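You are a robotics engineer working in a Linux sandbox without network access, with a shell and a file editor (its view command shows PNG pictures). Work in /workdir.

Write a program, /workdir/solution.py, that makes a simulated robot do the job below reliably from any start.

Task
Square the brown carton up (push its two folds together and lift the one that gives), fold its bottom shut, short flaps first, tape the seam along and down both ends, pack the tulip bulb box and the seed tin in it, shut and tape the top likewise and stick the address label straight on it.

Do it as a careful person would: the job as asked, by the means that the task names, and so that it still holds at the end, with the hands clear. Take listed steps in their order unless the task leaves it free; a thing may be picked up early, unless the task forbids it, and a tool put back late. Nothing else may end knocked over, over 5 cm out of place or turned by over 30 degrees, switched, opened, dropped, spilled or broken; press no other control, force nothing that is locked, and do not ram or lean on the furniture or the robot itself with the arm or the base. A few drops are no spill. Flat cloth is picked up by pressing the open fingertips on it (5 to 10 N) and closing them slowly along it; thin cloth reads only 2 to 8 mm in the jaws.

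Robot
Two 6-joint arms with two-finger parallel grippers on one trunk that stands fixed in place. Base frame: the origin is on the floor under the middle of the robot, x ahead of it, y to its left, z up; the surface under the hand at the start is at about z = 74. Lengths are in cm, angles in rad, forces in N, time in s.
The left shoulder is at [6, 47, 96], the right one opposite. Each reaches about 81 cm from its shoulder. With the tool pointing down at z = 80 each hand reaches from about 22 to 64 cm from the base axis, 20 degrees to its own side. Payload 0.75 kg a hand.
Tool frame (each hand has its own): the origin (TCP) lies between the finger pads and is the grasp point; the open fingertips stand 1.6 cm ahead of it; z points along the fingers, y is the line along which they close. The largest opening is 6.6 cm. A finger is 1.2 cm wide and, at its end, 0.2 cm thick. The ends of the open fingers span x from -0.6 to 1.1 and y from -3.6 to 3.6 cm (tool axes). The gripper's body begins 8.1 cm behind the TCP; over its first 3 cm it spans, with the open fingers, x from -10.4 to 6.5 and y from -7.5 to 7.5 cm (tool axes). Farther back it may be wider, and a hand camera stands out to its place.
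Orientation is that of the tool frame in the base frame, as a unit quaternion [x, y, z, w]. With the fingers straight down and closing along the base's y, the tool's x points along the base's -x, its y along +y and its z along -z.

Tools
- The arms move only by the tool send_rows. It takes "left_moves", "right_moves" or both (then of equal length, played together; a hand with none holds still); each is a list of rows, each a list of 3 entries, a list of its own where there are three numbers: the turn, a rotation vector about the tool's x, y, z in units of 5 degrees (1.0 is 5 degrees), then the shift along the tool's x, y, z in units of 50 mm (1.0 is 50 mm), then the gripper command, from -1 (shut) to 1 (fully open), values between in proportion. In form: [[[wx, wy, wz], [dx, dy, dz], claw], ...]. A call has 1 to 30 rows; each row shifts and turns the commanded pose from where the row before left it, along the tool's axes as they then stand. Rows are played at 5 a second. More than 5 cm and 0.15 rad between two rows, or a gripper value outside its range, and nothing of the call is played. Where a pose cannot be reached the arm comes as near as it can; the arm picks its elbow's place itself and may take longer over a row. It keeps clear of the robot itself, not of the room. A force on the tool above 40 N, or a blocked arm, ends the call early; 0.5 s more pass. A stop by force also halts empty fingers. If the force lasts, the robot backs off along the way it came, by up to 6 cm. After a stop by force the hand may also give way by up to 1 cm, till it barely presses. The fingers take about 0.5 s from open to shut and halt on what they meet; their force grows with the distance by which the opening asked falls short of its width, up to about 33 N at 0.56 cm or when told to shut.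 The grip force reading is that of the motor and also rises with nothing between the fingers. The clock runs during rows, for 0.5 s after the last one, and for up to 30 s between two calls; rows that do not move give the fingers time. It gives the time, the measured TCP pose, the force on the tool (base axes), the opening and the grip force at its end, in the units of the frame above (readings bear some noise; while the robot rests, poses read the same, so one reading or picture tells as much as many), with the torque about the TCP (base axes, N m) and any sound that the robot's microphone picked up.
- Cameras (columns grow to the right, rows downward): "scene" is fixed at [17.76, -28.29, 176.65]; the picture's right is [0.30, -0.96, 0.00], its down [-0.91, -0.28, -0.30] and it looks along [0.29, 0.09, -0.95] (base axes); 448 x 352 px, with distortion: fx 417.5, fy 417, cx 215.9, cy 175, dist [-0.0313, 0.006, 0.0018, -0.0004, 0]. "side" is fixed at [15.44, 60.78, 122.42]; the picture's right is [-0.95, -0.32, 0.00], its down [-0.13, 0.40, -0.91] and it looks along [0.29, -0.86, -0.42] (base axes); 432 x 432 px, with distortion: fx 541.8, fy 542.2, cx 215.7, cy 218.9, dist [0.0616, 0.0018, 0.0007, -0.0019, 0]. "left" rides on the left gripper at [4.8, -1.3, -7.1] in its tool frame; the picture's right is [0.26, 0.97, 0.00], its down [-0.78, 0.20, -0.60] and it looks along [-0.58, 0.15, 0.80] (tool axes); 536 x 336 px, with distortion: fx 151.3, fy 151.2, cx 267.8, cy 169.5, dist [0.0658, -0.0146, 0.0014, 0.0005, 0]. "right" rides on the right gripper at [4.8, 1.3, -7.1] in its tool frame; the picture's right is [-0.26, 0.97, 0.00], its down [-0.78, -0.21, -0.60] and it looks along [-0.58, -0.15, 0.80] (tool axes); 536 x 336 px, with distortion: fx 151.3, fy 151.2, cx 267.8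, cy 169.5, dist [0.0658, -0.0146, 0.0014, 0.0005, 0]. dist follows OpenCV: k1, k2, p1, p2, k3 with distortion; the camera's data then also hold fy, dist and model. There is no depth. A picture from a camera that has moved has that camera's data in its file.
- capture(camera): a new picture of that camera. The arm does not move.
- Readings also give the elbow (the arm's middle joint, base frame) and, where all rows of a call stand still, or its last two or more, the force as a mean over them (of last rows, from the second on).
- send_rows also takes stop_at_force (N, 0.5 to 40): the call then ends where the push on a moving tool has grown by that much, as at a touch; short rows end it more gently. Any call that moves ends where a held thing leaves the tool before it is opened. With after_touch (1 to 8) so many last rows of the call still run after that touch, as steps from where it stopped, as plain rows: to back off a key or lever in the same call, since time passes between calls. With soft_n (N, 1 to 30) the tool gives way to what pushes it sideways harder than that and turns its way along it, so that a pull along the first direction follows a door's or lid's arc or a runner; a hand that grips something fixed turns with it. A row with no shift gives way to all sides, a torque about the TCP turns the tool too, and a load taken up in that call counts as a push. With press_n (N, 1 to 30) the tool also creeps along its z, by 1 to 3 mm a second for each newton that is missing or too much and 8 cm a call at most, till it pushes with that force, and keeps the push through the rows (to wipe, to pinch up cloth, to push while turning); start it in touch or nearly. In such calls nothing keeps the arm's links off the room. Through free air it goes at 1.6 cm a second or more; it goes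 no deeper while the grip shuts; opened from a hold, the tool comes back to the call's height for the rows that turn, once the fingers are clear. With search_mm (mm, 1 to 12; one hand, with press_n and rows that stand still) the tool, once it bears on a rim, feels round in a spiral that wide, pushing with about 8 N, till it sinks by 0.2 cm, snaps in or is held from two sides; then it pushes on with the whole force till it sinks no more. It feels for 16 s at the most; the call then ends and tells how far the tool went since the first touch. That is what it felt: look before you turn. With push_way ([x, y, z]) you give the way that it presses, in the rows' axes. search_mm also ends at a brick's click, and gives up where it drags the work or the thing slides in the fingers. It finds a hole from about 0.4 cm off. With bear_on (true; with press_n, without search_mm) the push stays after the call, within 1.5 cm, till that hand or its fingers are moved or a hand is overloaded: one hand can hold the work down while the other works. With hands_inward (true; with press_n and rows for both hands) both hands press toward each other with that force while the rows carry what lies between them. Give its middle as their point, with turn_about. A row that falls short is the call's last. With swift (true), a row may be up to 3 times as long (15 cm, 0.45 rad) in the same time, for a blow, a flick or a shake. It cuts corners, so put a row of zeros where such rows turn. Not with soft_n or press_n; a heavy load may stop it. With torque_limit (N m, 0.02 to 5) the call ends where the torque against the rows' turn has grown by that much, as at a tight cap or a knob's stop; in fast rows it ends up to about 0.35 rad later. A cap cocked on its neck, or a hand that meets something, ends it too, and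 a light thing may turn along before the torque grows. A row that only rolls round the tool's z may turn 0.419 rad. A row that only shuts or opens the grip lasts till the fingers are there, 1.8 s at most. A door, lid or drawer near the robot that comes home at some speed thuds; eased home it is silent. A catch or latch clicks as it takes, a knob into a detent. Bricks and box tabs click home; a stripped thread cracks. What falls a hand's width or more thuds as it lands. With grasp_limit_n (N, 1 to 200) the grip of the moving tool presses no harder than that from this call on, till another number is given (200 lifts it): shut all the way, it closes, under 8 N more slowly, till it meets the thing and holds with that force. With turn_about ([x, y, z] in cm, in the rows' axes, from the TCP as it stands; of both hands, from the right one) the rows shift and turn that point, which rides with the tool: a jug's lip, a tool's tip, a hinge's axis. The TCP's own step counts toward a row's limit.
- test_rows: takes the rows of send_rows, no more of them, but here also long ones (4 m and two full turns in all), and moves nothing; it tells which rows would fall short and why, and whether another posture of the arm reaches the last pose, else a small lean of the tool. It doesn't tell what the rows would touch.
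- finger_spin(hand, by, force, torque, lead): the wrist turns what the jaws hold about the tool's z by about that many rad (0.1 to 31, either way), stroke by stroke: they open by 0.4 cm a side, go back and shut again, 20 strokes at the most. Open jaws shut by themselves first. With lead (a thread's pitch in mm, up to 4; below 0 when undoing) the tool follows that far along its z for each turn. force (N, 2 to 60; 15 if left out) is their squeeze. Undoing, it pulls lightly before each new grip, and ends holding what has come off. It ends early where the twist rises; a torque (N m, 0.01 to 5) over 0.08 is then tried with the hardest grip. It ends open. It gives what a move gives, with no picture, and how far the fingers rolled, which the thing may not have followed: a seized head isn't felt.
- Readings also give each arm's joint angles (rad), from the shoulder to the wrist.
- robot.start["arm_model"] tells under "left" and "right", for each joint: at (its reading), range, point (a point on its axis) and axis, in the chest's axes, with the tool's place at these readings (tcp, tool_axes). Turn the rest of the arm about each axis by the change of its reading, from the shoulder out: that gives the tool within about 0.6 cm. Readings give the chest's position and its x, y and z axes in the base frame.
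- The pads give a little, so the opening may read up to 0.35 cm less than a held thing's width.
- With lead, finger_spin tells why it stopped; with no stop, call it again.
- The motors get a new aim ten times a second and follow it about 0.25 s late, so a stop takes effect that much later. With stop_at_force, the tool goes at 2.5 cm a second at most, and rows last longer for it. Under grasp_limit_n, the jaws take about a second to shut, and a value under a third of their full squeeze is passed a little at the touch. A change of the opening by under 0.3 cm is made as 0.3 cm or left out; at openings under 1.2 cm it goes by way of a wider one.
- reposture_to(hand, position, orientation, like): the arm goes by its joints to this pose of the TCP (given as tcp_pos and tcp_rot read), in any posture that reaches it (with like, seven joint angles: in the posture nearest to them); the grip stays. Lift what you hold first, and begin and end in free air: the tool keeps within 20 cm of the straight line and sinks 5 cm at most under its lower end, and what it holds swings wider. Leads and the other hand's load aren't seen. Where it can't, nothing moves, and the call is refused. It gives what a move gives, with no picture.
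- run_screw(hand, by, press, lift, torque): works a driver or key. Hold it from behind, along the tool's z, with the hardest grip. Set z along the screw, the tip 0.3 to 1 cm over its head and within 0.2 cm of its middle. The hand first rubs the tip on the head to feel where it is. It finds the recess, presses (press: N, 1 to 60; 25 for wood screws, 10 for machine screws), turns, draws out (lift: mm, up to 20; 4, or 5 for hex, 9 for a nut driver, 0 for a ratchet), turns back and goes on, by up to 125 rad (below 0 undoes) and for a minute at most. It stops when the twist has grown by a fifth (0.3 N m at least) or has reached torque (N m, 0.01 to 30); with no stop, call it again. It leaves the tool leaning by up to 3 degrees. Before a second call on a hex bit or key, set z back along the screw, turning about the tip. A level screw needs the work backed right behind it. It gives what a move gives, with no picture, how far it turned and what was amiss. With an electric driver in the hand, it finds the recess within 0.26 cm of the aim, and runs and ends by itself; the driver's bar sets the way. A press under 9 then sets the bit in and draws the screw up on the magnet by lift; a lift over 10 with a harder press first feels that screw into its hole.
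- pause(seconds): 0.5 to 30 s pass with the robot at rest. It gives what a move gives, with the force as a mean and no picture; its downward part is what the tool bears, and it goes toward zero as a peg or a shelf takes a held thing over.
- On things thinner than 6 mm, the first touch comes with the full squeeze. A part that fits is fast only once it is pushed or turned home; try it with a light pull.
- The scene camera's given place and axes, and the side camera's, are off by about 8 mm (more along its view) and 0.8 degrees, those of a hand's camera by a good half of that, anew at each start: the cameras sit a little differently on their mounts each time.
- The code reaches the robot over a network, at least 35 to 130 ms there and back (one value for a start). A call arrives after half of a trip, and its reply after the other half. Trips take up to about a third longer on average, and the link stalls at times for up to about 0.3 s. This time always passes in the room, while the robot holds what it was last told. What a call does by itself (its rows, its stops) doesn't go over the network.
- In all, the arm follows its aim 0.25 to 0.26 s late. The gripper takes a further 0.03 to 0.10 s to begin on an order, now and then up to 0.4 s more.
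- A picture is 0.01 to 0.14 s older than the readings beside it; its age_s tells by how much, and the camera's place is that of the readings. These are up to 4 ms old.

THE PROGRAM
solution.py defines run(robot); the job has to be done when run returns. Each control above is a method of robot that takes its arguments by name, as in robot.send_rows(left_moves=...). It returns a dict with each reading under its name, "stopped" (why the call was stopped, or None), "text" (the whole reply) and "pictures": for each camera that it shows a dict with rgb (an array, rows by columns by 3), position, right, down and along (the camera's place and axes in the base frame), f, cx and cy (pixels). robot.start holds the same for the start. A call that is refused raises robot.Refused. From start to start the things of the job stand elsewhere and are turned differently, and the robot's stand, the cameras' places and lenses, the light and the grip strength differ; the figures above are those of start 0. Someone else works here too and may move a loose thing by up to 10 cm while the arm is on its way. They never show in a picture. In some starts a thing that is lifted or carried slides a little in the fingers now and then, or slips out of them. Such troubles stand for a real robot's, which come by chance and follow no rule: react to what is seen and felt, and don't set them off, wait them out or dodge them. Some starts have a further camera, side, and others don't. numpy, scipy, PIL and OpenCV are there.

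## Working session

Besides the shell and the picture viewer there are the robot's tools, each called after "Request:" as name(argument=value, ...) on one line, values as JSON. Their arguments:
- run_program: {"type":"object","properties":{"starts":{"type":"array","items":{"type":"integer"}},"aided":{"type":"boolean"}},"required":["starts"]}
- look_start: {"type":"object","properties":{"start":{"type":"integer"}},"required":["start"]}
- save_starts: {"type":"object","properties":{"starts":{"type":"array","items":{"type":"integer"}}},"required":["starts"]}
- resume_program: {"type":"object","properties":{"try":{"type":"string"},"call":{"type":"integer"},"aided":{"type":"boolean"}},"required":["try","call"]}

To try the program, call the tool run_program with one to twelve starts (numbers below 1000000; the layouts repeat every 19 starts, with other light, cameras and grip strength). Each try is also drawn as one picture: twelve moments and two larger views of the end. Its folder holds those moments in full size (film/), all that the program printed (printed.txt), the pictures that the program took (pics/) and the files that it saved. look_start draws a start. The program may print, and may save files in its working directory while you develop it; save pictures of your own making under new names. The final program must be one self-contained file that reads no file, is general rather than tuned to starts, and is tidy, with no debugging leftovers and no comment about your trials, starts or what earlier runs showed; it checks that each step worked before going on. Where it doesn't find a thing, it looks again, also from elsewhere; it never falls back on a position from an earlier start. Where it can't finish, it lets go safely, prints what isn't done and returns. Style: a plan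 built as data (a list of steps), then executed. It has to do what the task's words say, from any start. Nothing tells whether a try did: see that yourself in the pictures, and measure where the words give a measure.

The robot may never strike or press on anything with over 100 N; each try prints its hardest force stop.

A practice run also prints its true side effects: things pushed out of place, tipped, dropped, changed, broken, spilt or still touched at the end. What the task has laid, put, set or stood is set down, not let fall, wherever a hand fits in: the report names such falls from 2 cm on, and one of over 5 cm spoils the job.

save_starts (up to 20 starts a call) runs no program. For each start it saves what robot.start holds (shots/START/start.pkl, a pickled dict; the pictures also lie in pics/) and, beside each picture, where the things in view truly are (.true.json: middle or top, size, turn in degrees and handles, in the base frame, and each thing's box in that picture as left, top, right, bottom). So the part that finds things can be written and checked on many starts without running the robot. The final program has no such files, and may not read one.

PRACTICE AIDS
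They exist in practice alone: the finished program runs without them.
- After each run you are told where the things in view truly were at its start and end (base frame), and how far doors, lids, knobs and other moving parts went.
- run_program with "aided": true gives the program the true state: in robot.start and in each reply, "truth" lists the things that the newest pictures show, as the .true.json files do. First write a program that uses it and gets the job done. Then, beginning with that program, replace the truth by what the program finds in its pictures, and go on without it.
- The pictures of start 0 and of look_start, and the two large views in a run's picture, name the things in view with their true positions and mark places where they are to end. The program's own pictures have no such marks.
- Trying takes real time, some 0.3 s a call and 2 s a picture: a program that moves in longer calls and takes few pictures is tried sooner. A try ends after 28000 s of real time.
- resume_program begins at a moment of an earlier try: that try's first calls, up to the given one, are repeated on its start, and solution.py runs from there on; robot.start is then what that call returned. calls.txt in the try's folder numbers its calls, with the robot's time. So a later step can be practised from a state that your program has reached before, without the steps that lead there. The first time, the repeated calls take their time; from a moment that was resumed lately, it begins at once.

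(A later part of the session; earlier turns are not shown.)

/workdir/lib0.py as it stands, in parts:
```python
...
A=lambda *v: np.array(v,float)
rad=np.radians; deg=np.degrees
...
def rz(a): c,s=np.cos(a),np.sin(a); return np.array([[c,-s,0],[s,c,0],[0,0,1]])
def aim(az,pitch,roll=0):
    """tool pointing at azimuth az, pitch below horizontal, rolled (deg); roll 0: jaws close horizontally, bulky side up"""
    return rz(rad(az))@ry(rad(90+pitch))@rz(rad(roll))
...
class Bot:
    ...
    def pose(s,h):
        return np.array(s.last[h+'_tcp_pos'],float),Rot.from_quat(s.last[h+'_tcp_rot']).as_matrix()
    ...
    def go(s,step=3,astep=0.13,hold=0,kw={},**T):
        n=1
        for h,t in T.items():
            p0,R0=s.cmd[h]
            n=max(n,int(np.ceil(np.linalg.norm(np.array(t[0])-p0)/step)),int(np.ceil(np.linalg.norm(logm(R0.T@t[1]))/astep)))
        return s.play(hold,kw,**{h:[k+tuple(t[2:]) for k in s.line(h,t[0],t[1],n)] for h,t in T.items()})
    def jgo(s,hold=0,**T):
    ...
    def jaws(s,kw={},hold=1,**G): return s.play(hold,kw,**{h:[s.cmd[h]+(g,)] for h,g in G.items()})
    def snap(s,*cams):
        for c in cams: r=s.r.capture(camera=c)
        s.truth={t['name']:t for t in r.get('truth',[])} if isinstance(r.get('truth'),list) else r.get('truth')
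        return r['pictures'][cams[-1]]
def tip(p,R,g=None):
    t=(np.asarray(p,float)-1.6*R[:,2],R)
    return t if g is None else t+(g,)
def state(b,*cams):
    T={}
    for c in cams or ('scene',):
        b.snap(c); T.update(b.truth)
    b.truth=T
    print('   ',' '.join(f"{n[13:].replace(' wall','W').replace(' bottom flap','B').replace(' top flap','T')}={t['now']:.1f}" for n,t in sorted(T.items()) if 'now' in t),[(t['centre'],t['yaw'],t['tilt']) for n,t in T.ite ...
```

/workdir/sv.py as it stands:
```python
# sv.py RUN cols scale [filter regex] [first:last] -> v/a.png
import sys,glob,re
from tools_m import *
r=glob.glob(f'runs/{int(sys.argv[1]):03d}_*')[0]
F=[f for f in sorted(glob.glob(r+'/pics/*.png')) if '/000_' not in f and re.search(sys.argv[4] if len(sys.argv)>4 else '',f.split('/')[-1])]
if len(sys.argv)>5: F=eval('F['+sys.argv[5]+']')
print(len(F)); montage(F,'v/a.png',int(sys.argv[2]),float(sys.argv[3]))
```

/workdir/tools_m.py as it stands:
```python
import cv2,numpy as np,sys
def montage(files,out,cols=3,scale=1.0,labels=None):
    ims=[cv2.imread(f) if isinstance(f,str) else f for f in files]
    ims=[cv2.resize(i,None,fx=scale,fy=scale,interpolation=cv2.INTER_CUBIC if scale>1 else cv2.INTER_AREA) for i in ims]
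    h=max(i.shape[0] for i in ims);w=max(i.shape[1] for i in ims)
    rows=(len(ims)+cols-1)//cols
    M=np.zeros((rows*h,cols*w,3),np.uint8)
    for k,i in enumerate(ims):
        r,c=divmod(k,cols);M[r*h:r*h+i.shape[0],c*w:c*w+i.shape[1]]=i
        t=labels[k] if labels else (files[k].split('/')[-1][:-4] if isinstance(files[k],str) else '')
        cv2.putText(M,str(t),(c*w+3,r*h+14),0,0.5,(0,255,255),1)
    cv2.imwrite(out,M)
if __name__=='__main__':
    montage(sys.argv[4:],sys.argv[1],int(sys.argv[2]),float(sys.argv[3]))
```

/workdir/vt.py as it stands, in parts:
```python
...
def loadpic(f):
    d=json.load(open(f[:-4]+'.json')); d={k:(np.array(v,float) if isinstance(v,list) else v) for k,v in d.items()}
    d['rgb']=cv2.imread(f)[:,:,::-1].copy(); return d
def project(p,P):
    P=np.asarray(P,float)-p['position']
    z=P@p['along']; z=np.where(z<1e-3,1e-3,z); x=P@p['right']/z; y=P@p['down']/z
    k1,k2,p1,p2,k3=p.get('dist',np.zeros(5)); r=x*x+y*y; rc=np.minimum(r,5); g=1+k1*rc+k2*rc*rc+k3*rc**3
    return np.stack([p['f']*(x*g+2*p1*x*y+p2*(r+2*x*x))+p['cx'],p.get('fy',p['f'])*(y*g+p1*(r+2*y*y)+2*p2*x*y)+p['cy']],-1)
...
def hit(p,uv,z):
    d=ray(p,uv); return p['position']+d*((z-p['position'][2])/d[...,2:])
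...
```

View /workdir/v/a.png

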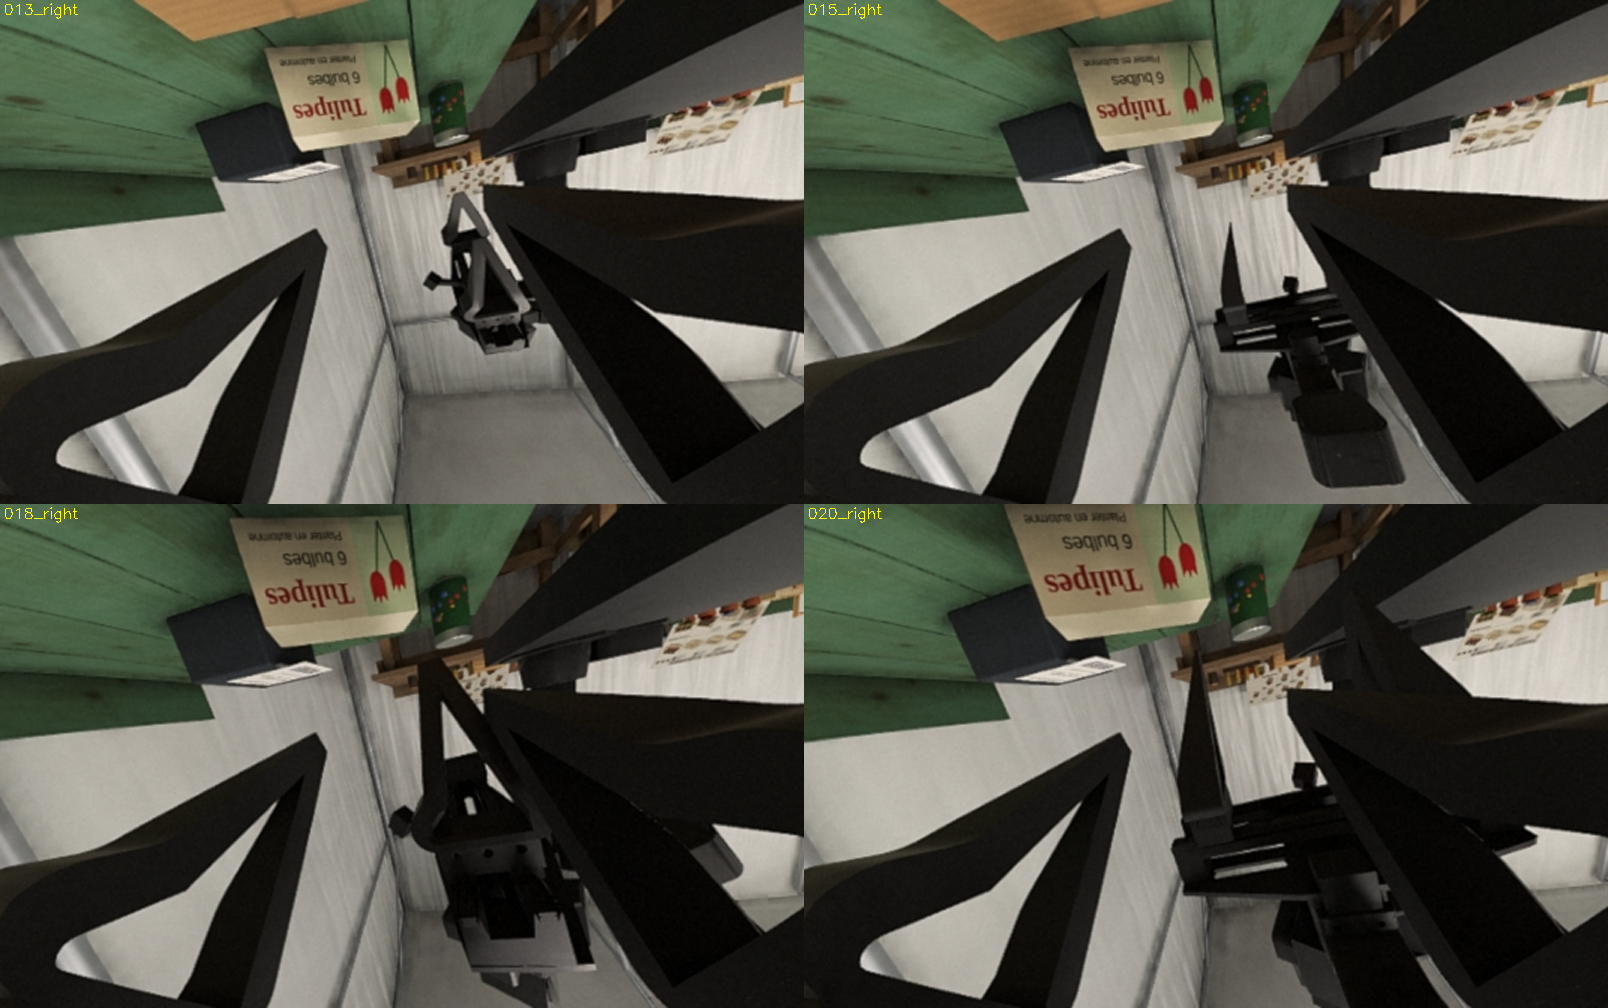

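```bash
cd /workdir; cat > t1.py <<'E'
from vt import *; from lib0 import *; from tools_m import *
from scipy.optimize import minimize
from scipy import ndimage as ni
import glob
def truth(i):
    T={}
    for f in glob.glob(f'shots/{i}/pics/*.true.json'):
        for t in json.load(open(f))['things']: T[t['name']]=t
    return T
out=[]
for i in range(0,12):
    T=truth(i); 
    for cam in ('right','left'):
        p=loadpic(f'shots/{i}/pics/000_{cam}.png'); im=p['rgb'][:,:,::-1].copy()
        yaw=T['brown carton inside']['yaw']; d=rz(rad(yaw))@X; n=np.cross(Z,d)
        c=A(*T['brown carton inside']['top']); c=c+4.45*n; c[2]=74
        P=[c+a*d+b*n+z*Z for a,b,z in [(-10.5,-12.5,.7),(25.5,-12.5,1.2),(25.5,12.5,1.2),(-10.5,12.5,.7)]]
        def poly(P):
            Q=np.concatenate([np.linspace(P[k],P[(k+1)%4],15) for k in range(4)]); Q=Q[(Q-p['position'])@p['along']>3]
            for u in project(p,Q): cv2.circle(im,tuple(int(v) for v in np.clip(u,-1e3,1e3)),1,(255,0,255),-1)
        poly(P)
        t=T['tulip bulb box']; d=rz(rad(t['yaw']))@X; n=np.cross(Z,d)
        poly([A(*t['centre'])+a*6.5*d+b*2.6*n+3.5*Z for a,b in [(-1,-1),(1,-1),(1,1),(-1,1)]])
        out.append(im[:190,60:480])
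montage(out,'v/a.png',4,1,[i//2 for i in range(24)])
E
python3 t1.py
```

```text
(no output)
```

View /workdir/v/a.png

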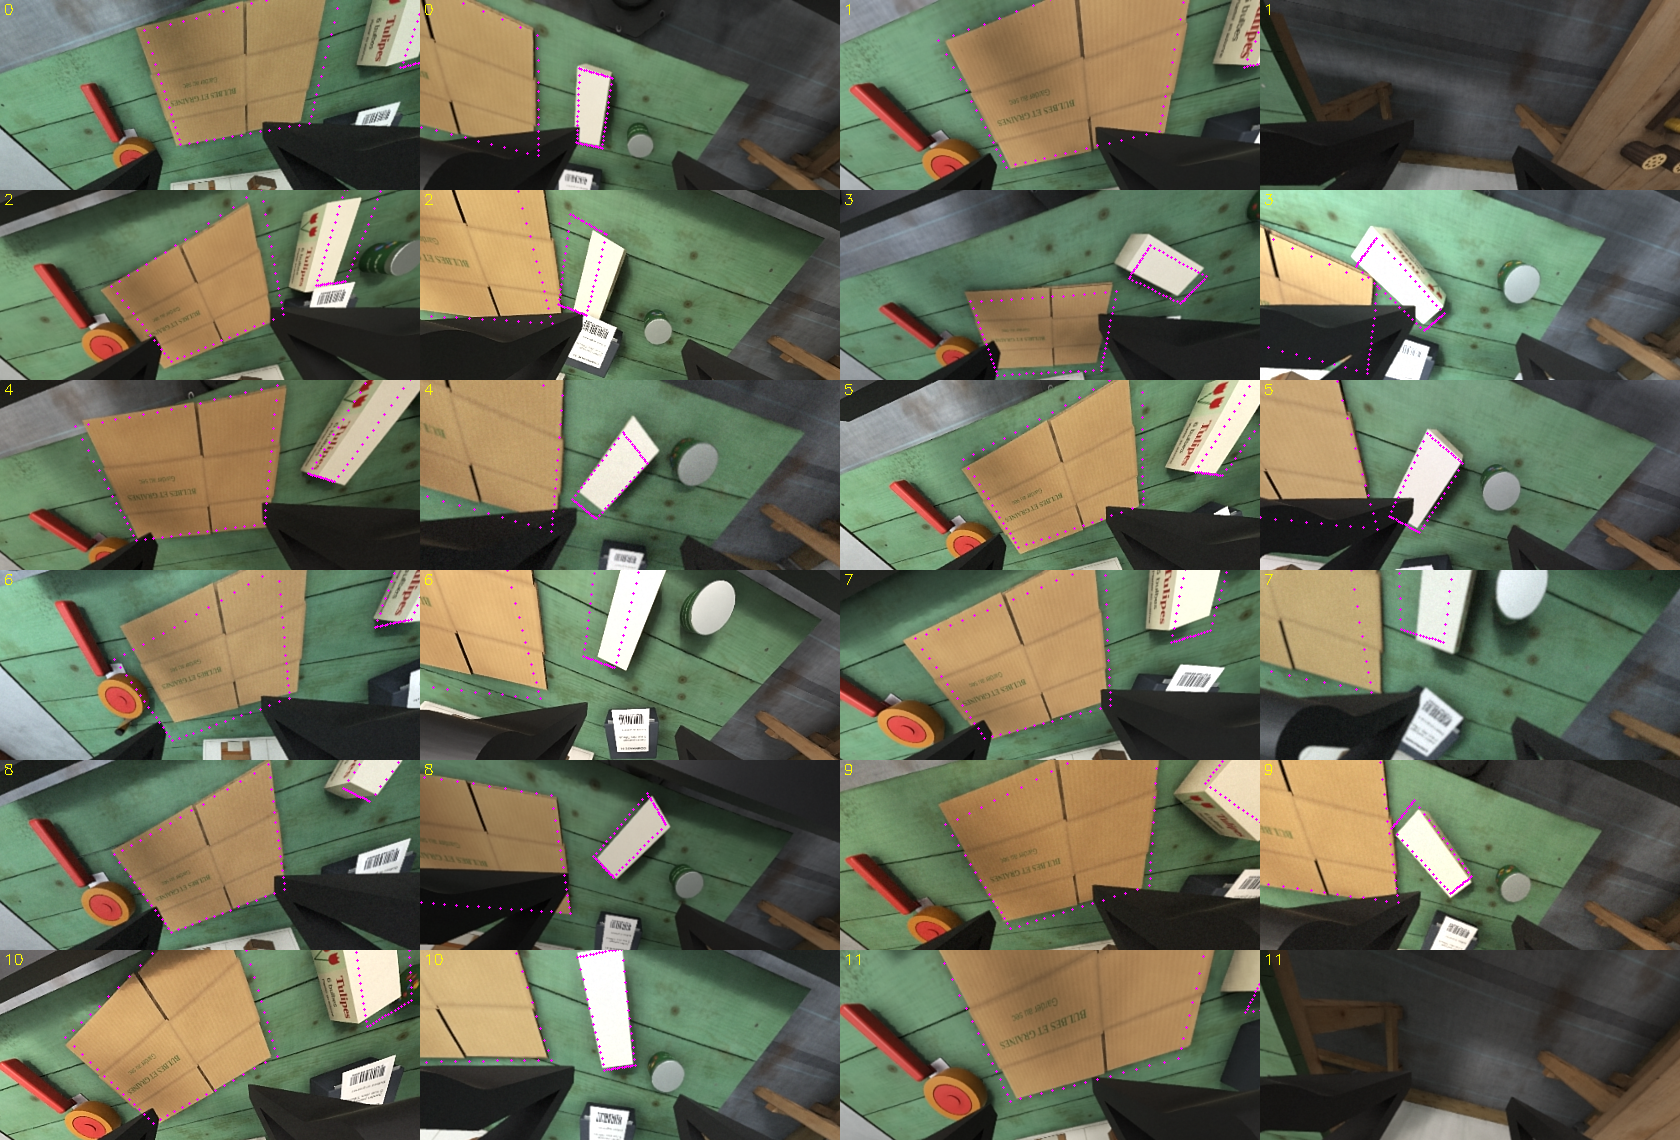

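```bash
cd /workdir; cat > body.py <<'E'
def run(robot):
    b=Bot(robot); b.quiet=True
    R=aim(-22,90)
    b.jgo(left=([42.1,8,88],R,1));b.snap('left');print(b.truth['tulip bulb box'])
    b.go(left=([42.1,8,83.5],R,1));b.snap('left')
    b.go(left=([42.1,8,78.5],R,1),kw=dict(stop_at_force=12));b.jaws(left=-1,kw=dict(grasp_limit_n=10),hold=5)
    b.quiet=False
    b.go(left=([42,8,90],R));b.go(left=([43,31,90],R));b.go(left=([43,31,78.5],R));b.jaws(left=1,kw=dict(grasp_limit_n=200),hold=3);b.go(left=([43,31,92],R))
    b.jgo(right=([35,-35,90],aim(90,60),1),left=([36,5,90],aim(-90,60,0),1));b.snap('scene')
E
cat lib0.py body.py > solution.py
```

```text
(no output)
```

Request:
resume_program(try="006_start4", call=18, aided=true)

```text
start 4: the program ran to its end; ended at 57 s after 13 calls; force stops 1, the hardest at 40 N; side effects: none; picture: runs/007_start4/film.png
truly, at the start (base frame, cm): brown carton middle [36.9, -9.4, 74.2], turned -96.0 degrees; tulip bulb box middle [34.3, 11.4, 77.5], turned -30.0 degrees; brown carton inside top [32.4, -8.9, 81.8], turned -96.0 degrees; seed tin middle [30.4, 23.0, 77.7], turned 141.0 degrees; address label middle [55.1, 17.2, 81.5], turned -88.0 degrees; brown carton left wall middle [37.2, -6.4, 74.8], turned to 2.0 degrees (shut 90.0, open 0.0); brown carton left bottom flap middle [28.8, -5.5, 74.8], turned to 0.0 degrees (shut 90.0, open 0.0); brown carton front bottom flap middle [28.0, -8.4, 74.2], turned to 0.0 degrees (shut 90.0, open 0.0); brown carton back wall middle [35.3, -24.3, 75.1], turned to 178.0 degrees (shut 90.0, open 0.0); brown carton left top flap middle [45.6, -7.3, 74.8], turned to 0.0 degrees (shut 90.0, open 0.0); brown carton back bottom flap middle [26.4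, -23.3, 75.1], turned to 0.0 degrees (shut 90.0, open 0.0); brown carton front top flap middle [45.7, -10.3, 74.2], turned to 0.0 degrees (shut 90.0, open 0.0); brown carton right wall middle [35.0, -27.3, 74.4], turned to 2.0 degrees (shut 90.0, open 0.0); brown carton back top flap middle [44.1, -25.2, 75.1], turned to 0.0 degrees (shut 90.0, open 0.0); brown carton right bottom flap middle [26.5, -26.4, 74.4], turned to -0.0 degrees (shut 90.0, open 0.0); label feeder middle [57.7, 17.3, 77.7], turned -88.0 degrees
truly, at the end (base frame, cm): brown carton middle [36.9, -9.4, 74.2], turned -96.0 degrees; tulip bulb box middle [42.4, 8.6, 77.5], turned -24.0 degrees; brown carton inside top [32.4, -8.9, 81.8], turned -96.0 degrees; seed tin middle [30.4, 23.0, 77.7], turned 141.0 degrees; address label middle [55.1, 17.2, 81.5], turned -88.0 degrees; brown carton right wall middle [35.0, -27.3, 74.4], turned to 2.0 degrees (shut 90.0, open 0.0); brown carton right top flap middle [43.4, -28.2, 74.4], turned to -0.0 degrees (shut 90.0, open 0.0); brown carton back wall middle [35.3, -24.3, 75.1], turned to 178.0 degrees (shut 90.0, open 0.0); brown carton left wall middle [37.2, -6.4, 74.8], turned to 2.0 degrees (shut 90.0, open 0.0); brown carton left bottom flap middle [28.8, -5.5, 74.8], turned to 0.0 degrees (shut 90.0, open 0.0); brown carton back top flap middle [44.1, -25.2, 75.1], turned to 0.0 degrees (shut 90.0, open 0.0); brown carton right bottom flap middle [26.5, -26.4, 74.4], turned to -0.0 degrees (shut 90.0, open 0.0); red tape gun middle [47.1, -46.5, 76.9], turned 25.0 degrees; brown carton back bottom flap middle [26.4, -23.3, 75.1], turned to 0.0 degrees (shut 90.0, open 0.0); brown carton front bottom flap middle [28.0, -8.4, 74.2], turned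 to 0.0 degrees (shut 90.0, open 0.0); brown carton left top flap middle [45.6, -7.3, 74.8], turned to 0.0 degrees (shut 90.0, open 0.0)
truly, parts that move: brown carton left wall turns from 90 (shut) to 0 (open) degrees: 2 at the start, 2 to 2 on the way, 2 at the end; brown carton left bottom flap turns from 90 (shut) to 0 (open) degrees: 0 at the start, 0 to 0 on the way, 0 at the end; brown carton front bottom flap turns from 90 (shut) to 0 (open) degrees: 0 at the start, 0 to 0 on the way, 0 at the end; brown carton back wall turns from 90 (shut) to 0 (open) degrees: 178 at the start, 178 to 178 on the way, 178 at the end; brown carton left top flap turns from 90 (shut) to 0 (open) degrees: 0 at the start, 0 to 0 on the way, 0 at the end; brown carton back bottom flap turns from 90 (shut) to 0 (open) degrees: 0 at the start, 0 to 0 on the way, 0 at the end; brown carton front top flap turns from 90 (shut) to 0 (open) degrees: 0 at the start, 0 to 0 on the way, 0 at the end; brown carton right wall turns from 90 (shut) to 0 (open) degrees: 2 at the start, 2 to 2 on the way, 2 at the end
{'name': 'tulip bulb box', 'centre': [42.1, 8.0, 77.5], 'size': [13.0, 5.2, 7.0], 'yaw': -22.0, 'tilt': 0, 'foot_top_z': [74.0, 81.0]}
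l t 40.0 cmd [42.1  8.  78.5] err [ 0.36 -0.39  4.17] [-1.8 -1.3  0.9] F [2.9, -3.7, 5.5] w 6.6 stopped in row 2 (left hand): the force on the tool changed by as much 
l t 47.0 cmd [42.  8. 90.] err [-0.35  0.24 -1.39] [ 0.9  1.2 -0.1] F [-0.2, 0.4, -2.9] w 0.0  
l t 49.2 cmd [43. 31. 90.] err [ 0.18 -0.27 -0.29] [-0.3  1.  -0.1] F [5.2, -2.8, -1.2] w 0.0  
l t 50.6 cmd [43.  31.  78.5] err [ 0.28 -0.29  0.8 ] [-0.9 -0.3 -0.3] F [2.4, -1.0, 1.0] w 0.0  
l t 52.3 cmd [43.  31.  78.5] err [ 0.21 -0.25  0.57] [-0.9 -0.2 -0.3] F [-1.4, 1.2, 1.0] w 6.6  
l t 53.9 cmd [43. 31. 92.] err [-0.26 -0.01 -1.04] [-0.2  1.4 -0.5] F [1.1, 0.5, -2.9] w 6.6  
r t 56.8 cmd [ 35. -35.  90.] err [ 0.14  0.   -0.22] [-0.2  0.5  0. ] F [4.6, -0.6, -2.4] w 6.58  
l t 56.8 cmd [36.  5. 90.] err [-0.42  0.44  0.09] [ 0.5  0.4 -0.4] F [-3.3, 3.0, 0.4] w 6.6
```

```bash
cd /workdir; tail -3 runs/007*/calls.txt; python3 sv.py 7 2 1.3 left; ls runs/007*/pics | head -30 | tr '\n' ' '
```

```text
29 53.9 s send_rows
30 56.8 s send_rows
31 56.9 s capture
2
024_scene.json 024_scene.png 026_left.json 026_left.png 028_left.json 028_left.png 040_scene.json 040_scene.png 
```

View /workdir/v/a.png

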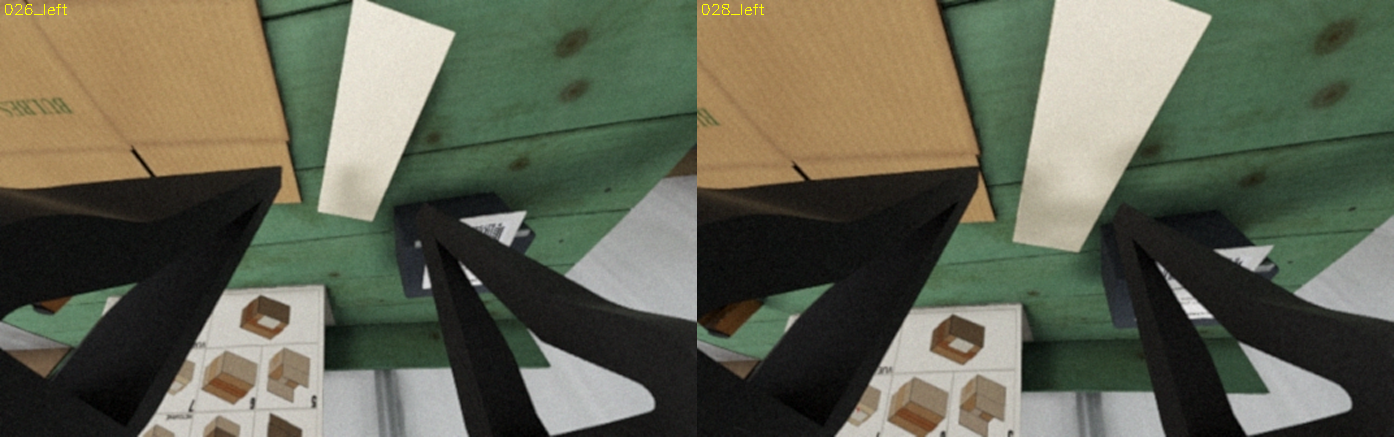

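```bash
cd /workdir; python3 - <<'E'
from vt import *; from lib0 import *
for f,pts in (('026',[(455/1.3,33/1.3),(373/1.3,221/1.3),(319/1.3,210/1.3)]),('028',[((1211-697)/1.3,16/1.3),((1079-697)/1.3,251/1.3),((1014-697)/1.3,241/1.3)])):
    p=loadpic(f'runs/007_start4/pics/{f}_left.png'); P=hit(p,np.array(pts),81); print((P-A(42.1,8,81))@rz(rad(-22)))
    Rc=np.column_stack([p['right'],p['down'],p['along']]); Rt=Rc@np.column_stack([[.26,.97,0],[-.78,.2,-.6],[-.58,.15,.8]]).T
    t=p['position']-Rt@A(4.8,-1.3,-7.1); print('tcp',t)
    print(project(p,[t+Rt@A(x,y,1.6) for y in (-3.3,3.3) for x in (-.4,.4)])*1.3)
E
```

```text
[[-7.74  3.68  0.  ]
 [ 5.57  3.72  0.  ]
 [ 5.71 -1.54  0.  ]]
tcp [41.91  7.96 89.12]
[[280.68 188.36]
 [281.67 173.26]
 [405.82 215.85]
 [412.58 203.53]]
[[-7.56  4.04  0.  ]
 [ 5.89  3.98  0.  ]
 [ 6.28 -1.26  0.  ]]
tcp [42.2   7.69 85.15]
[[280.7  188.38]
 [281.69 173.28]
 [405.82 215.86]
 [412.58 203.55]]
```

```bash
cd /workdir; cat > body.py <<'E'
def run(robot):
    b=Bot(robot); b.quiet=True
    R=aim(-24,90); c=A(42.4,8.6,0)+1.1*R[:,1]
    b.jgo(left=(c+88*Z,R,1))
    b.go(left=(c+78.5*Z,R,1),kw=dict(stop_at_force=12));b.jaws(left=-1,kw=dict(grasp_limit_n=10),hold=5)
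    b.go(left=([42,8,90],R));b.go(left=([43,31,90],R));b.go(left=([43,31,78.5],R));b.jaws(left=1,kw=dict(grasp_limit_n=200),hold=3);b.go(left=([43,31,92],R))
    yaw=-96; d=rz(rad(yaw))@X; c=A(36.9,-9.4,74)
    FL=c-10.5*d; H=c+10.5*d
    b.jgo(left=tip(FL-2*d+6*Z,aim(yaw,70),1),right=tip(H+17*d+6*Z,aim(yaw+180,65),-1),hold=2)
    state(b,'scene'); print('READY')
    def touch(h,p,R,g):
        b.jgo(**{h:tip(p+4*Z,R,g)},hold=2)
        b.go(**{h:tip(p+1.5*Z,R,g)},hold=1)
        for z in np.arange(1,-2,-.3):
            r=b.go(**{h:tip(p+z*Z,R,g)},step=1)
            if r[h+'_ft_force'][2]>7: break
        zt=b.pose(h)[0][2]+1.6*R[2,2]
        print(h,'touch z',zt,'cmd',z); return z+.6
    for (pl,rl,gl),(pr,rr,gr) in [((73,0,1),(50,0,-1)),((60,90,-1),(50,0,-1)),((60,90,-1),(90,0,1)),((73,0,1),(90,0,1))]:
        print('CASE',pl,rl,gl,pr,rr,gr)
        state(b,'scene'); t=b.truth['brown carton inside']; yaw=t['yaw']; d=rz(rad(yaw))@X; c=A(*t['top'])+4.45*np.cross(Z,d); c[2]=74
        FL=c-10.5*d; H=c+10.5*d
        RL=aim(yaw,pl,rl); RR=aim(yaw+180,pr,rr)
        zl=touch('left',FL-2.5*d,RL,gl); zr=touch('right',H+17.5*d,RR,gr)
        b.go(left=tip(FL-2.5*d+zl*Z,RL),right=tip(H+17.5*d+zr*Z,RR))
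        b.quiet=False
        for k in (0,1,2):
            b.go(left=tip(FL+k*d+zl*Z,RL),right=tip(H+(15-k)*d+zr*Z,RR),step=.5);state(b,'side')
        b.go(right=tip(H+13*d+(zr+2)*Z,RR),step=.5);state(b,'side')
        b.quiet=True
        b.go(right=tip(H+13*d+zr*Z,RR),step=.5)
        b.go(left=tip(FL-2.5*d+(zl+.5)*Z,RL),right=tip(H+17.5*d+(zr+.5)*Z,RR))
        b.go(left=tip(FL-2.5*d+6*Z,RL),right=tip(H+17.5*d+6*Z,RR))
E
cat lib0.py body.py > solution.py
```

```text
(no output)
```

Request:
resume_program(try="007_start4", call=31, aided=true)

```text
start 4: the program ran to its end; ended at 172 s after 116 calls; force stops 0; side effects: none; picture: runs/008_start4/film.png
truly, at the start (base frame, cm): brown carton middle [36.9, -9.4, 74.2], turned -96.0 degrees; tulip bulb box middle [34.3, 11.4, 77.5], turned -30.0 degrees; brown carton inside top [32.4, -8.9, 81.8], turned -96.0 degrees; seed tin middle [30.4, 23.0, 77.7], turned 141.0 degrees; address label middle [55.1, 17.2, 81.5], turned -88.0 degrees; brown carton left wall middle [37.2, -6.4, 74.8], turned to 2.0 degrees (shut 90.0, open 0.0); brown carton left bottom flap middle [28.8, -5.5, 74.8], turned to 0.0 degrees (shut 90.0, open 0.0); brown carton front bottom flap middle [28.0, -8.4, 74.2], turned to 0.0 degrees (shut 90.0, open 0.0); brown carton back wall middle [35.3, -24.3, 75.1], turned to 178.0 degrees (shut 90.0, open 0.0); brown carton left top flap middle [45.6, -7.3, 74.8], turned to 0.0 degrees (shut 90.0, open 0.0); brown carton back bottom flap middle [26.4, -23.3, 75.1], turned to 0.0 degrees (shut 90.0, open 0.0); brown carton front top flap middle [45.7, -10.3, 74.2], turned to 0.0 degrees (shut 90.0, open 0.0); brown carton right wall middle [35.0, -27.3,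 74.4], turned to 2.0 degrees (shut 90.0, open 0.0); brown carton back top flap middle [44.1, -25.2, 75.1], turned to 0.0 degrees (shut 90.0, open 0.0); brown carton right bottom flap middle [26.5, -26.4, 74.4], turned to -0.0 degrees (shut 90.0, open 0.0); label feeder middle [57.7, 17.3, 77.7], turned -88.0 degrees
truly, at the end (base frame, cm): brown carton middle [41.1, -12.4, 74.2], turned -89.0 degrees; tulip bulb box middle [42.6, 30.1, 77.5], turned -27.0 degrees; brown carton inside top [36.6, -12.5, 81.8], turned -89.0 degrees; seed tin middle [30.4, 23.0, 77.7], turned 141.0 degrees; address label middle [55.1, 17.2, 81.5], turned -88.0 degrees; brown carton right wall middle [41.3, -30.4, 74.4], turned to 2.0 degrees (shut 90.0, open 0.0); brown carton left wall middle [41.0, -9.4, 74.8], turned to 2.0 degrees (shut 90.0, open 0.0); brown carton left bottom flap middle [32.6, -9.5, 74.8], turned to -0.2 degrees (shut 90.0, open 0.0); brown carton right bottom flap middle [32.8, -30.5, 74.5], turned to 0.5 degrees (shut 90.0, open 0.0); brown carton back wall middle [41.2, -27.4, 75.1], turned to 178.0 degrees (shut 90.0, open 0.0); brown carton right top flap middle [49.7, -30.3, 74.4], turned to -0.0 degrees (shut 90.0, open 0.0); brown carton left top flap middle [49.5, -9.3, 74.8], turned to 0.3 degrees (shut 90.0, open 0.0); red tape gun middle [49.2, -51.2, 76.9], turned 19.0 degrees; brown carton back bottom flap middle [32.3, -27.5, 75.1], turned to -0.1 degrees (shut 90.0, open 0.0); brown carton front bottom flap middle [32.2, -12.5, 74.2], turned to 0.6 degrees (shut 90.0, open 0.0); brown carton back top flap middle [50.1, -27.3, 75.1], turned to 0.0 degrees (shut 90.0, open 0.0)
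truly, parts that move: brown carton left wall turns from 90 (shut) to 0 (open) degrees: 2 at the start, 2 to 7.7 on the way, 2 at the end; brown carton left bottom flap turns from 90 (shut) to 0 (open) degrees: 0 at the start, -0.2 to 0 on the way, -0.2 at the end; brown carton front bottom flap turns from 90 (shut) to 0 (open) degrees: 0 at the start, 0 to 0.6 on the way, 0.6 at the end; brown carton back wall turns from 90 (shut) to 0 (open) degrees: 178 at the start, 172.3 to 178 on the way, 178 at the end; brown carton left top flap turns from 90 (shut) to 0 (open) degrees: 0 at the start, 0 to 0.4 on the way, 0.3 at the end; brown carton back bottom flap turns from 90 (shut) to 0 (open) degrees: 0 at the start, -0.1 to 0 on the way, -0.1 at the end; brown carton front top flap turns from 90 (shut) to 0 (open) degrees: 0 at the start, 0 to 0 on the way, 0 at the end; brown carton right wall turns from 90 (shut) to 0 (open) degrees: 2 at the start, 2 to 7.7 on the way, 2 at the end
B=0.0 frontT=0.0 leftB=0.0 leftT=0.4 leftW=2.0 rightB=-0.0 rightT=-0.0 rightW=2.0 [([39.8, -11.8, 74.2], -88.0, 0)] [35.4, -12.0, 81.8]
l t 141.9 cmd [38.4 -1.7 75.8] err [2.34 1.95 0.2 ] [ 0.4 -0.   2.3] F [-9.7, 24.0, 12.5] w 0.0  
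r t 141.9 cmd [ 39.6 -34.4  75.7] err [ 0.37 -3.28  0.26] [-1.5  0.3 -3.8] F [-5.6, -19.2, 5.3] w 6.6  
    backB=0.0 backT=0.0 backW=178.0 frontB=0.0 frontT=0.0 leftB=0.0 leftT=0.4 leftW=2.0 rightB=-0.0 rightT=-0.0 rightW=2.0 [([40.5, -12.0, 74.2], -89.0, 0)] [36.1, -12.1, 81.8]
r t 143.4 cmd [ 39.6 -34.4  77.7] err [ 0.13 -3.24 -0.63] [-1.8  1.1 -4.5] F [-0.1, -14.6, -3.3] w 6.6  
    backB=0.0 backT=0.0 backW=173.7 frontB=0.0 frontT=0.0 leftB=0.0 leftT=0.4 leftW=6.2 rightB=-0.0 rightT=-0.0 rightW=6.3 [([40.5, -12.1, 74.2], -89.0, 0)] [36.0, -12.1, 81.8]
CASE 73 0 1 90 0 1
    backB=0.0 backT=0.0 backW=178.0 frontB=0.0 leftB=0.0 leftT=0.4 leftW=2.0 rightB=-0.0 rightT=-0.0 rightW=2.0 [([40.3, -11.6, 74.2], -89.0, 0)] [35.9, -11.6, 81.8]
left touch z 74.78991239045914 cmd -0.20000000000000018
right touch z 74.09 cmd -0.8000000000000003
l t 165.2 cmd [40.2 -0.6 75.9] err [1.01 0.57 0.37] [-0.1 -0.6 -0.5] F [-9.4, 15.3, 8.9] w 6.6  
r t 165.2 cmd [ 40.8 -37.   75.4] err [ 0.03 -1.02  0.38] [-0.2 -0.4 -1.6] F [-3.6, -6.8, 1.3] w 6.6  
    backB=0.0 backT=0.0 backW=178.0 frontB=0.0 frontT=0.0 leftB=0.0 leftT=0.4 leftW=2.0 rightB=-0.0 rightT=-0.0 rightW=2.0 [([40.5, -12.2, 74.2], -89.0, 0)] [36.1, -12.2, 81.8]
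l t 166.5 cmd [40.2 -1.6 75.9] err [1.37 1.28 0.37] [ 0.7 -0.5 -1.3] F [-12.0, 21.5, 11.8] w 6.6  
r t 166.5 cmd [ 40.8 -36.   75.4] err [ 0.24 -2.19  0.39] [-0.7 -0.4 -2.6] F [-3.0, -13.4, 2.2] w 6.6  
    backB=0.0 backT=0.0 backW=178.0 frontB=0.0 frontT=0.0 leftB=0.0 leftT=0.3 leftW=2.0 rightB=-0.0 rightT=-0.0 rightW=2.0 [([40.9, -12.4, 74.2], -89.0, 0)] [36.4, -12.5, 81.8]
l t 167.6 cmd [40.2 -2.6 75.9] err [2.01 1.95 0.37] [ 1.4 -0.9 -1.8] F [-13.7, 28.7, 15.4] w 6.6  
r t 167.6 cmd [ 40.8 -35.   75.4] err [ 0.56 -3.49  0.39] [-1.3 -0.3 -3.3] F [-3.4, -20.3, 4.6] w 6.6  
    backB=0.0 backT=0.0 backW=178.0 frontB=0.0 frontT=0.0 leftB=0.0 leftT=0.3 leftW=2.0 rightB=-0.0 rightT=-0.0 rightW=2.0 [([41.4, -12.7, 74.2], -90.0, 0)] [37.0, -12.8, 81.8]
r t 169.0 cmd [ 40.8 -35.   77.4] err [ 0.26 -3.55 -0.62] [-1.6  0.8 -4.4] F [1.9, -14.8, -3.3] w 6.6  
    backB=0.0 backT=0.0 backW=178.0 frontB=0.0 frontT=0.0 leftB=0.0 leftT=0.3 leftW=2.0 rightB=-0.0 rightT=-0.0 rightW=2.0 [([41.4, -12.9, 74.4], -90.0, 1)] [37.0, -12.6, 82.1]
```

```bash
cd /workdir; cut -c1-150 runs/008*/printed.txt | sed 's/backB.*leftW=/W=/; s/rightB.*rightW=[^ ]*//' | head -64; grep -n capture runs/008*/calls.txt | head -12 | tail -4
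```

```text
    backT=0.0 backW=178.0 frontB=0.0 frontT=0.0 leftB=0.0 leftT=0.0 leftW=2.0  [([36.9, -9.4, 74.2], -96.0, 0)] [32.
READY
CASE 73 0 1 50 0 -1
    backT=0.0 backW=178.0 frontB=0.0 frontT=0.0 leftB=0.0 leftT=0.0 leftW=2.0  [([36.9, -9.4, 74.2], -96.0, 0)] [32.
left touch z 74.79991239045914 cmd 0.09999999999999987
right touch z 75.08432889100963 cmd 0.3999999999999999
l t 91.2 cmd [38.   1.5 76.2] err [0.62 0.22 0.13] [-0.2 -0.2 -0.2] F [-5.3, 8.7, 1.3] w 6.6  
r t 91.2 cmd [ 34.1 -35.7  76.2] err [-0.05 -0.34  0.08] [ 0.3  0.  -0.7] F [-1.9, -3.4, 0.4] w 0.0  
    W=2.0  [([36.0, -10.1, 74.2], -91.
l t 92.3 cmd [37.9  0.5 76.2] err [1.2  0.97 0.13] [ 0.4 -0.4 -0.8] F [-7.9, 16.2, 6.7] w 6.6  
r t 92.3 cmd [ 34.2 -34.8  76.2] err [ 0.48 -1.44  0.07] [-0.1 -0.4 -2.6] F [-0.7, -11.1, 4.2] w 0.0  
    W=2.0  [([36.5, -10.3, 74.2], -91.
l t 93.3 cmd [37.8 -0.4 76.2] err [2.02 1.72 0.11] [ 0.9 -0.5 -1.1] F [-9.5, 25.4, 11.3] w 6.6  
r t 93.3 cmd [ 34.3 -33.8  76.2] err [ 0.97 -2.6   0.06] [-0.6 -0.5 -4.6] F [-1.8, -18.3, 2.8] w 0.0  
    W=2.0  [([37.3, -10.5, 74.2], -91.
r t 94.8 cmd [ 34.3 -33.8  78.2] err [ 1.29 -2.58 -0.31] [-1.1 -0.9 -4.5] F [1.9, -17.6, -4.0] w 0.0  
    W=2.0  [([37.4, -10.5, 74.6], -91.0, 2)] [33
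CASE 60 90 -1 50 0 -1
    W=2.0  [([37.1, -10.1, 74.2], -89.0, 0)] [32
left touch z 74.4843593539449 cmd -0.20000000000000018
right touch z 75.02432889100963 cmd 0.3999999999999999
l t 113.5 cmd [37.   1.3 75.8] err [0.72 0.17 0.26] [-0.3 -0.3  0.7] F [-5.1, 9.3, 4.1] w 0.0  
r t 113.5 cmd [ 37.6 -36.5  76.2] err [ 0.24 -0.35  0.04] [-0.1 -0.3 -0.5] F [3.7, -3.6, -0.5] w 0.0  
    backT=0.0 backW=178.0 frontB=0.0 frontT=0.0 leftB=0.0 leftT=0.4 leftW=2.0  [([37.3, -10.8, 74.2], -90.0, 0)] [32
l t 114.6 cmd [37.   0.3 75.8] err [1.31 0.83 0.22] [-0.   0.1  1.6] F [-8.8, 16.8, 9.3] w 0.0  
r t 114.6 cmd [ 37.6 -35.5  76.2] err [ 0.71 -1.58  0.03] [-0.7 -0.8 -2.1] F [3.3, -11.8, 1.6] w 0.0  
    backT=0.0 backW=178.0 frontB=0.0 frontT=0.0 leftB=0.0 leftT=0.4 leftW=2.0  [([38.1, -11.1, 74.2], -89.0, 0)] [33
l t 115.7 cmd [37.  -0.7 75.8] err [2.12 1.63 0.2 ] [0.4 0.3 2.5] F [-9.3, 24.9, 12.7] w 0.0  
r t 115.7 cmd [ 37.6 -34.5  76.2] err [ 1.26 -2.75  0.01] [-1.1 -1.2 -3.9] F [2.1, -18.4, 2.9] w 0.0  
    backT=0.0 backW=178.0 frontB=0.0 frontT=0.0 leftB=0.0 leftT=0.4 leftW=2.0  [([39.0, -11.3, 74.2], -88.0, 0)] [34
r t 117.1 cmd [ 37.6 -34.5  78.2] err [ 1.2  -2.7  -0.38] [-1.1 -0.7 -4.3] F [3.7, -14.1, -3.5] w 0.0  
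    W=7.7  [([39.1, -11.4, 74.2], -88.0, 0)] [34.
CASE 60 90 -1 90 0 1
    W=2.0  [([38.7, -10.9, 74.2], -88.0, 0)] [34.
left touch z 74.46435935394489 cmd -0.20000000000000018
right touch z 74.11 cmd -0.5000000000000002
l t 139.6 cmd [38.4  0.3 75.8] err [0.82 0.27 0.21] [-0.3 -0.2  0.8] F [-6.8, 11.5, 4.8] w 0.0  
r t 139.6 cmd [ 39.6 -36.4  75.7] err [ 0.06 -0.93  0.27] [-0.5 -0.2 -1.7] F [-3.5, -7.0, 2.5] w 6.6  
    W=2.0  [([39.3, -11.6, 74.2], -87.
l t 140.7 cmd [38.4 -0.7 75.8] err [1.5  1.13 0.19] [ 0.1 -0.   1.4] F [-8.8, 19.0, 9.4] w 0.0  
r t 140.7 cmd [ 39.6 -35.4  75.7] err [ 0.11 -2.09  0.25] [-1.  -0.  -2.6] F [-4.8, -13.2, 4.3] w 6.6  
    W=2.0  [([39.8, -11.8, 74.2], -88.
l t 141.9 cmd [38.4 -1.7 75.8] err [2.34 1.95 0.2 ] [ 0.4 -0.   2.3] F [-9.7, 24.0, 12.5] w 0.0  
r t 141.9 cmd [ 39.6 -34.4  75.7] err [ 0.37 -3.28  0.26] [-1.5  0.3 -3.8] F [-5.6, -19.2, 5.3] w 6.6  
    W=2.0  [([40.5, -12.0, 74.2], -89.
r t 143.4 cmd [ 39.6 -34.4  77.7] err [ 0.13 -3.24 -0.63] [-1.8  1.1 -4.5] F [-0.1, -14.6, -3.3] w 6.6  
    W=6.2  [([40.5, -12.1, 74.2], -89.
CASE 73 0 1 90 0 1
    W=2.0  [([40.3, -11.6, 74.2], -89.0, 0)] [35.
left touch z 74.78991239045914 cmd -0.20000000000000018
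right touch z 74.09 cmd -0.8000000000000003
l t 165.2 cmd [40.2 -0.6 75.9] err [1.01 0.57 0.37] [-0.1 -0.6 -0.5] F [-9.4, 15.3, 8.9] w 6.6  
r t 165.2 cmd [ 40.8 -37.   75.4] err [ 0.03 -1.02  0.38] [-0.2 -0.4 -1.6] F [-3.6, -6.8, 1.3] w 6.6  
    W=2.0  [([40.5, -12.2, 74.2], -89.
l t 166.5 cmd [40.2 -1.6 75.9] err [1.37 1.28 0.37] [ 0.7 -0.5 -1.3] F [-12.0, 21.5, 11.8] w 6.6  
r t 166.5 cmd [ 40.8 -36.   75.4] err [ 0.24 -2.19  0.39] [-0.7 -0.4 -2.6] F [-3.0, -13.4, 2.2] w 6.6  
    W=2.0  [([40.9, -12.4, 74.2], -89.
l t 167.6 cmd [40.2 -2.6 75.9] err [2.01 1.95 0.37] [ 1.4 -0.9 -1.8] F [-13.7, 28.7, 15.4] w 6.6  
r t 167.6 cmd [ 40.8 -35.   75.4] err [ 0.56 -3.49  0.39] [-1.3 -0.3 -3.3] F [-3.4, -20.3, 4.6] w 6.6  
    W=2.0  [([41.4, -12.7, 74.2], -90.
r t 169.0 cmd [ 40.8 -35.   77.4] err [ 0.26 -3.55 -0.62] [-1.6  0.8 -4.4] F [1.9, -14.8, -3.3] w 6.6  
    W=2.0  [([41.4, -12.9, 74.4], -90.
41:41 78.4 s capture
42:42 78.5 s capture
56:56 91.2 s capture
58:58 92.3 s capture
```

```bash
cd /workdir
grep -n " 143\.\| 141\.9" runs/008*/calls.txt; cat > body.py <<'E'
def run(robot):
    b=Bot(robot)
    d=rz(rad(-89))@X
    RL=b.cmd['left'][1];RR=b.cmd['right'][1]
    pl=b.pose('left')[0]; pr=b.pose('right')[0]
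    # true commanded pose before the resume
    d0=rz(rad(-88))@X
    b.cmd['left']=(A(38.4,-1.7,75.8),aim(-88,60,90)); b.cmd['right']=(A(39.6,-34.4,77.7),aim(92,90))
    RL=b.cmd['left'][1];RR=b.cmd['right'][1]
    H=pr-15*d; H[2]=75.6
    def arc(a,r=14.5): return H+r*(d*np.cos(rad(a))+Z*np.sin(rad(a)))
    b.go(left=(A(pl[0]-.5,pl[1]-.5,75.8),RL),right=(arc(18),RR),step=.5);state(b,'side')
    for a in (30,50,70,90,70,90,110,120,130,110,100,90,80):
        b.go(right=(arc(a),RR),step=1);state(b,'side')
    robot.pause(seconds=10);state(b,'side')
    robot.pause(seconds=30);state(b,'side','scene')
E
cat lib0.py body.py > solution.py; sed -i 's/^def state(b,\*cams):/def state(b,*cams,only=""):/; s/if .now. in t),/if "now" in t and (abs(t["now"])>1 or "wall" in n) and n[13:] not in ("back wall","right wall")),/' lib0.py;  cat lib0.py body.py > solution.py
```

```text
112:112 141.9 s send_rows
114:114 143.4 s send_rows
115:115 143.4 s capture
```

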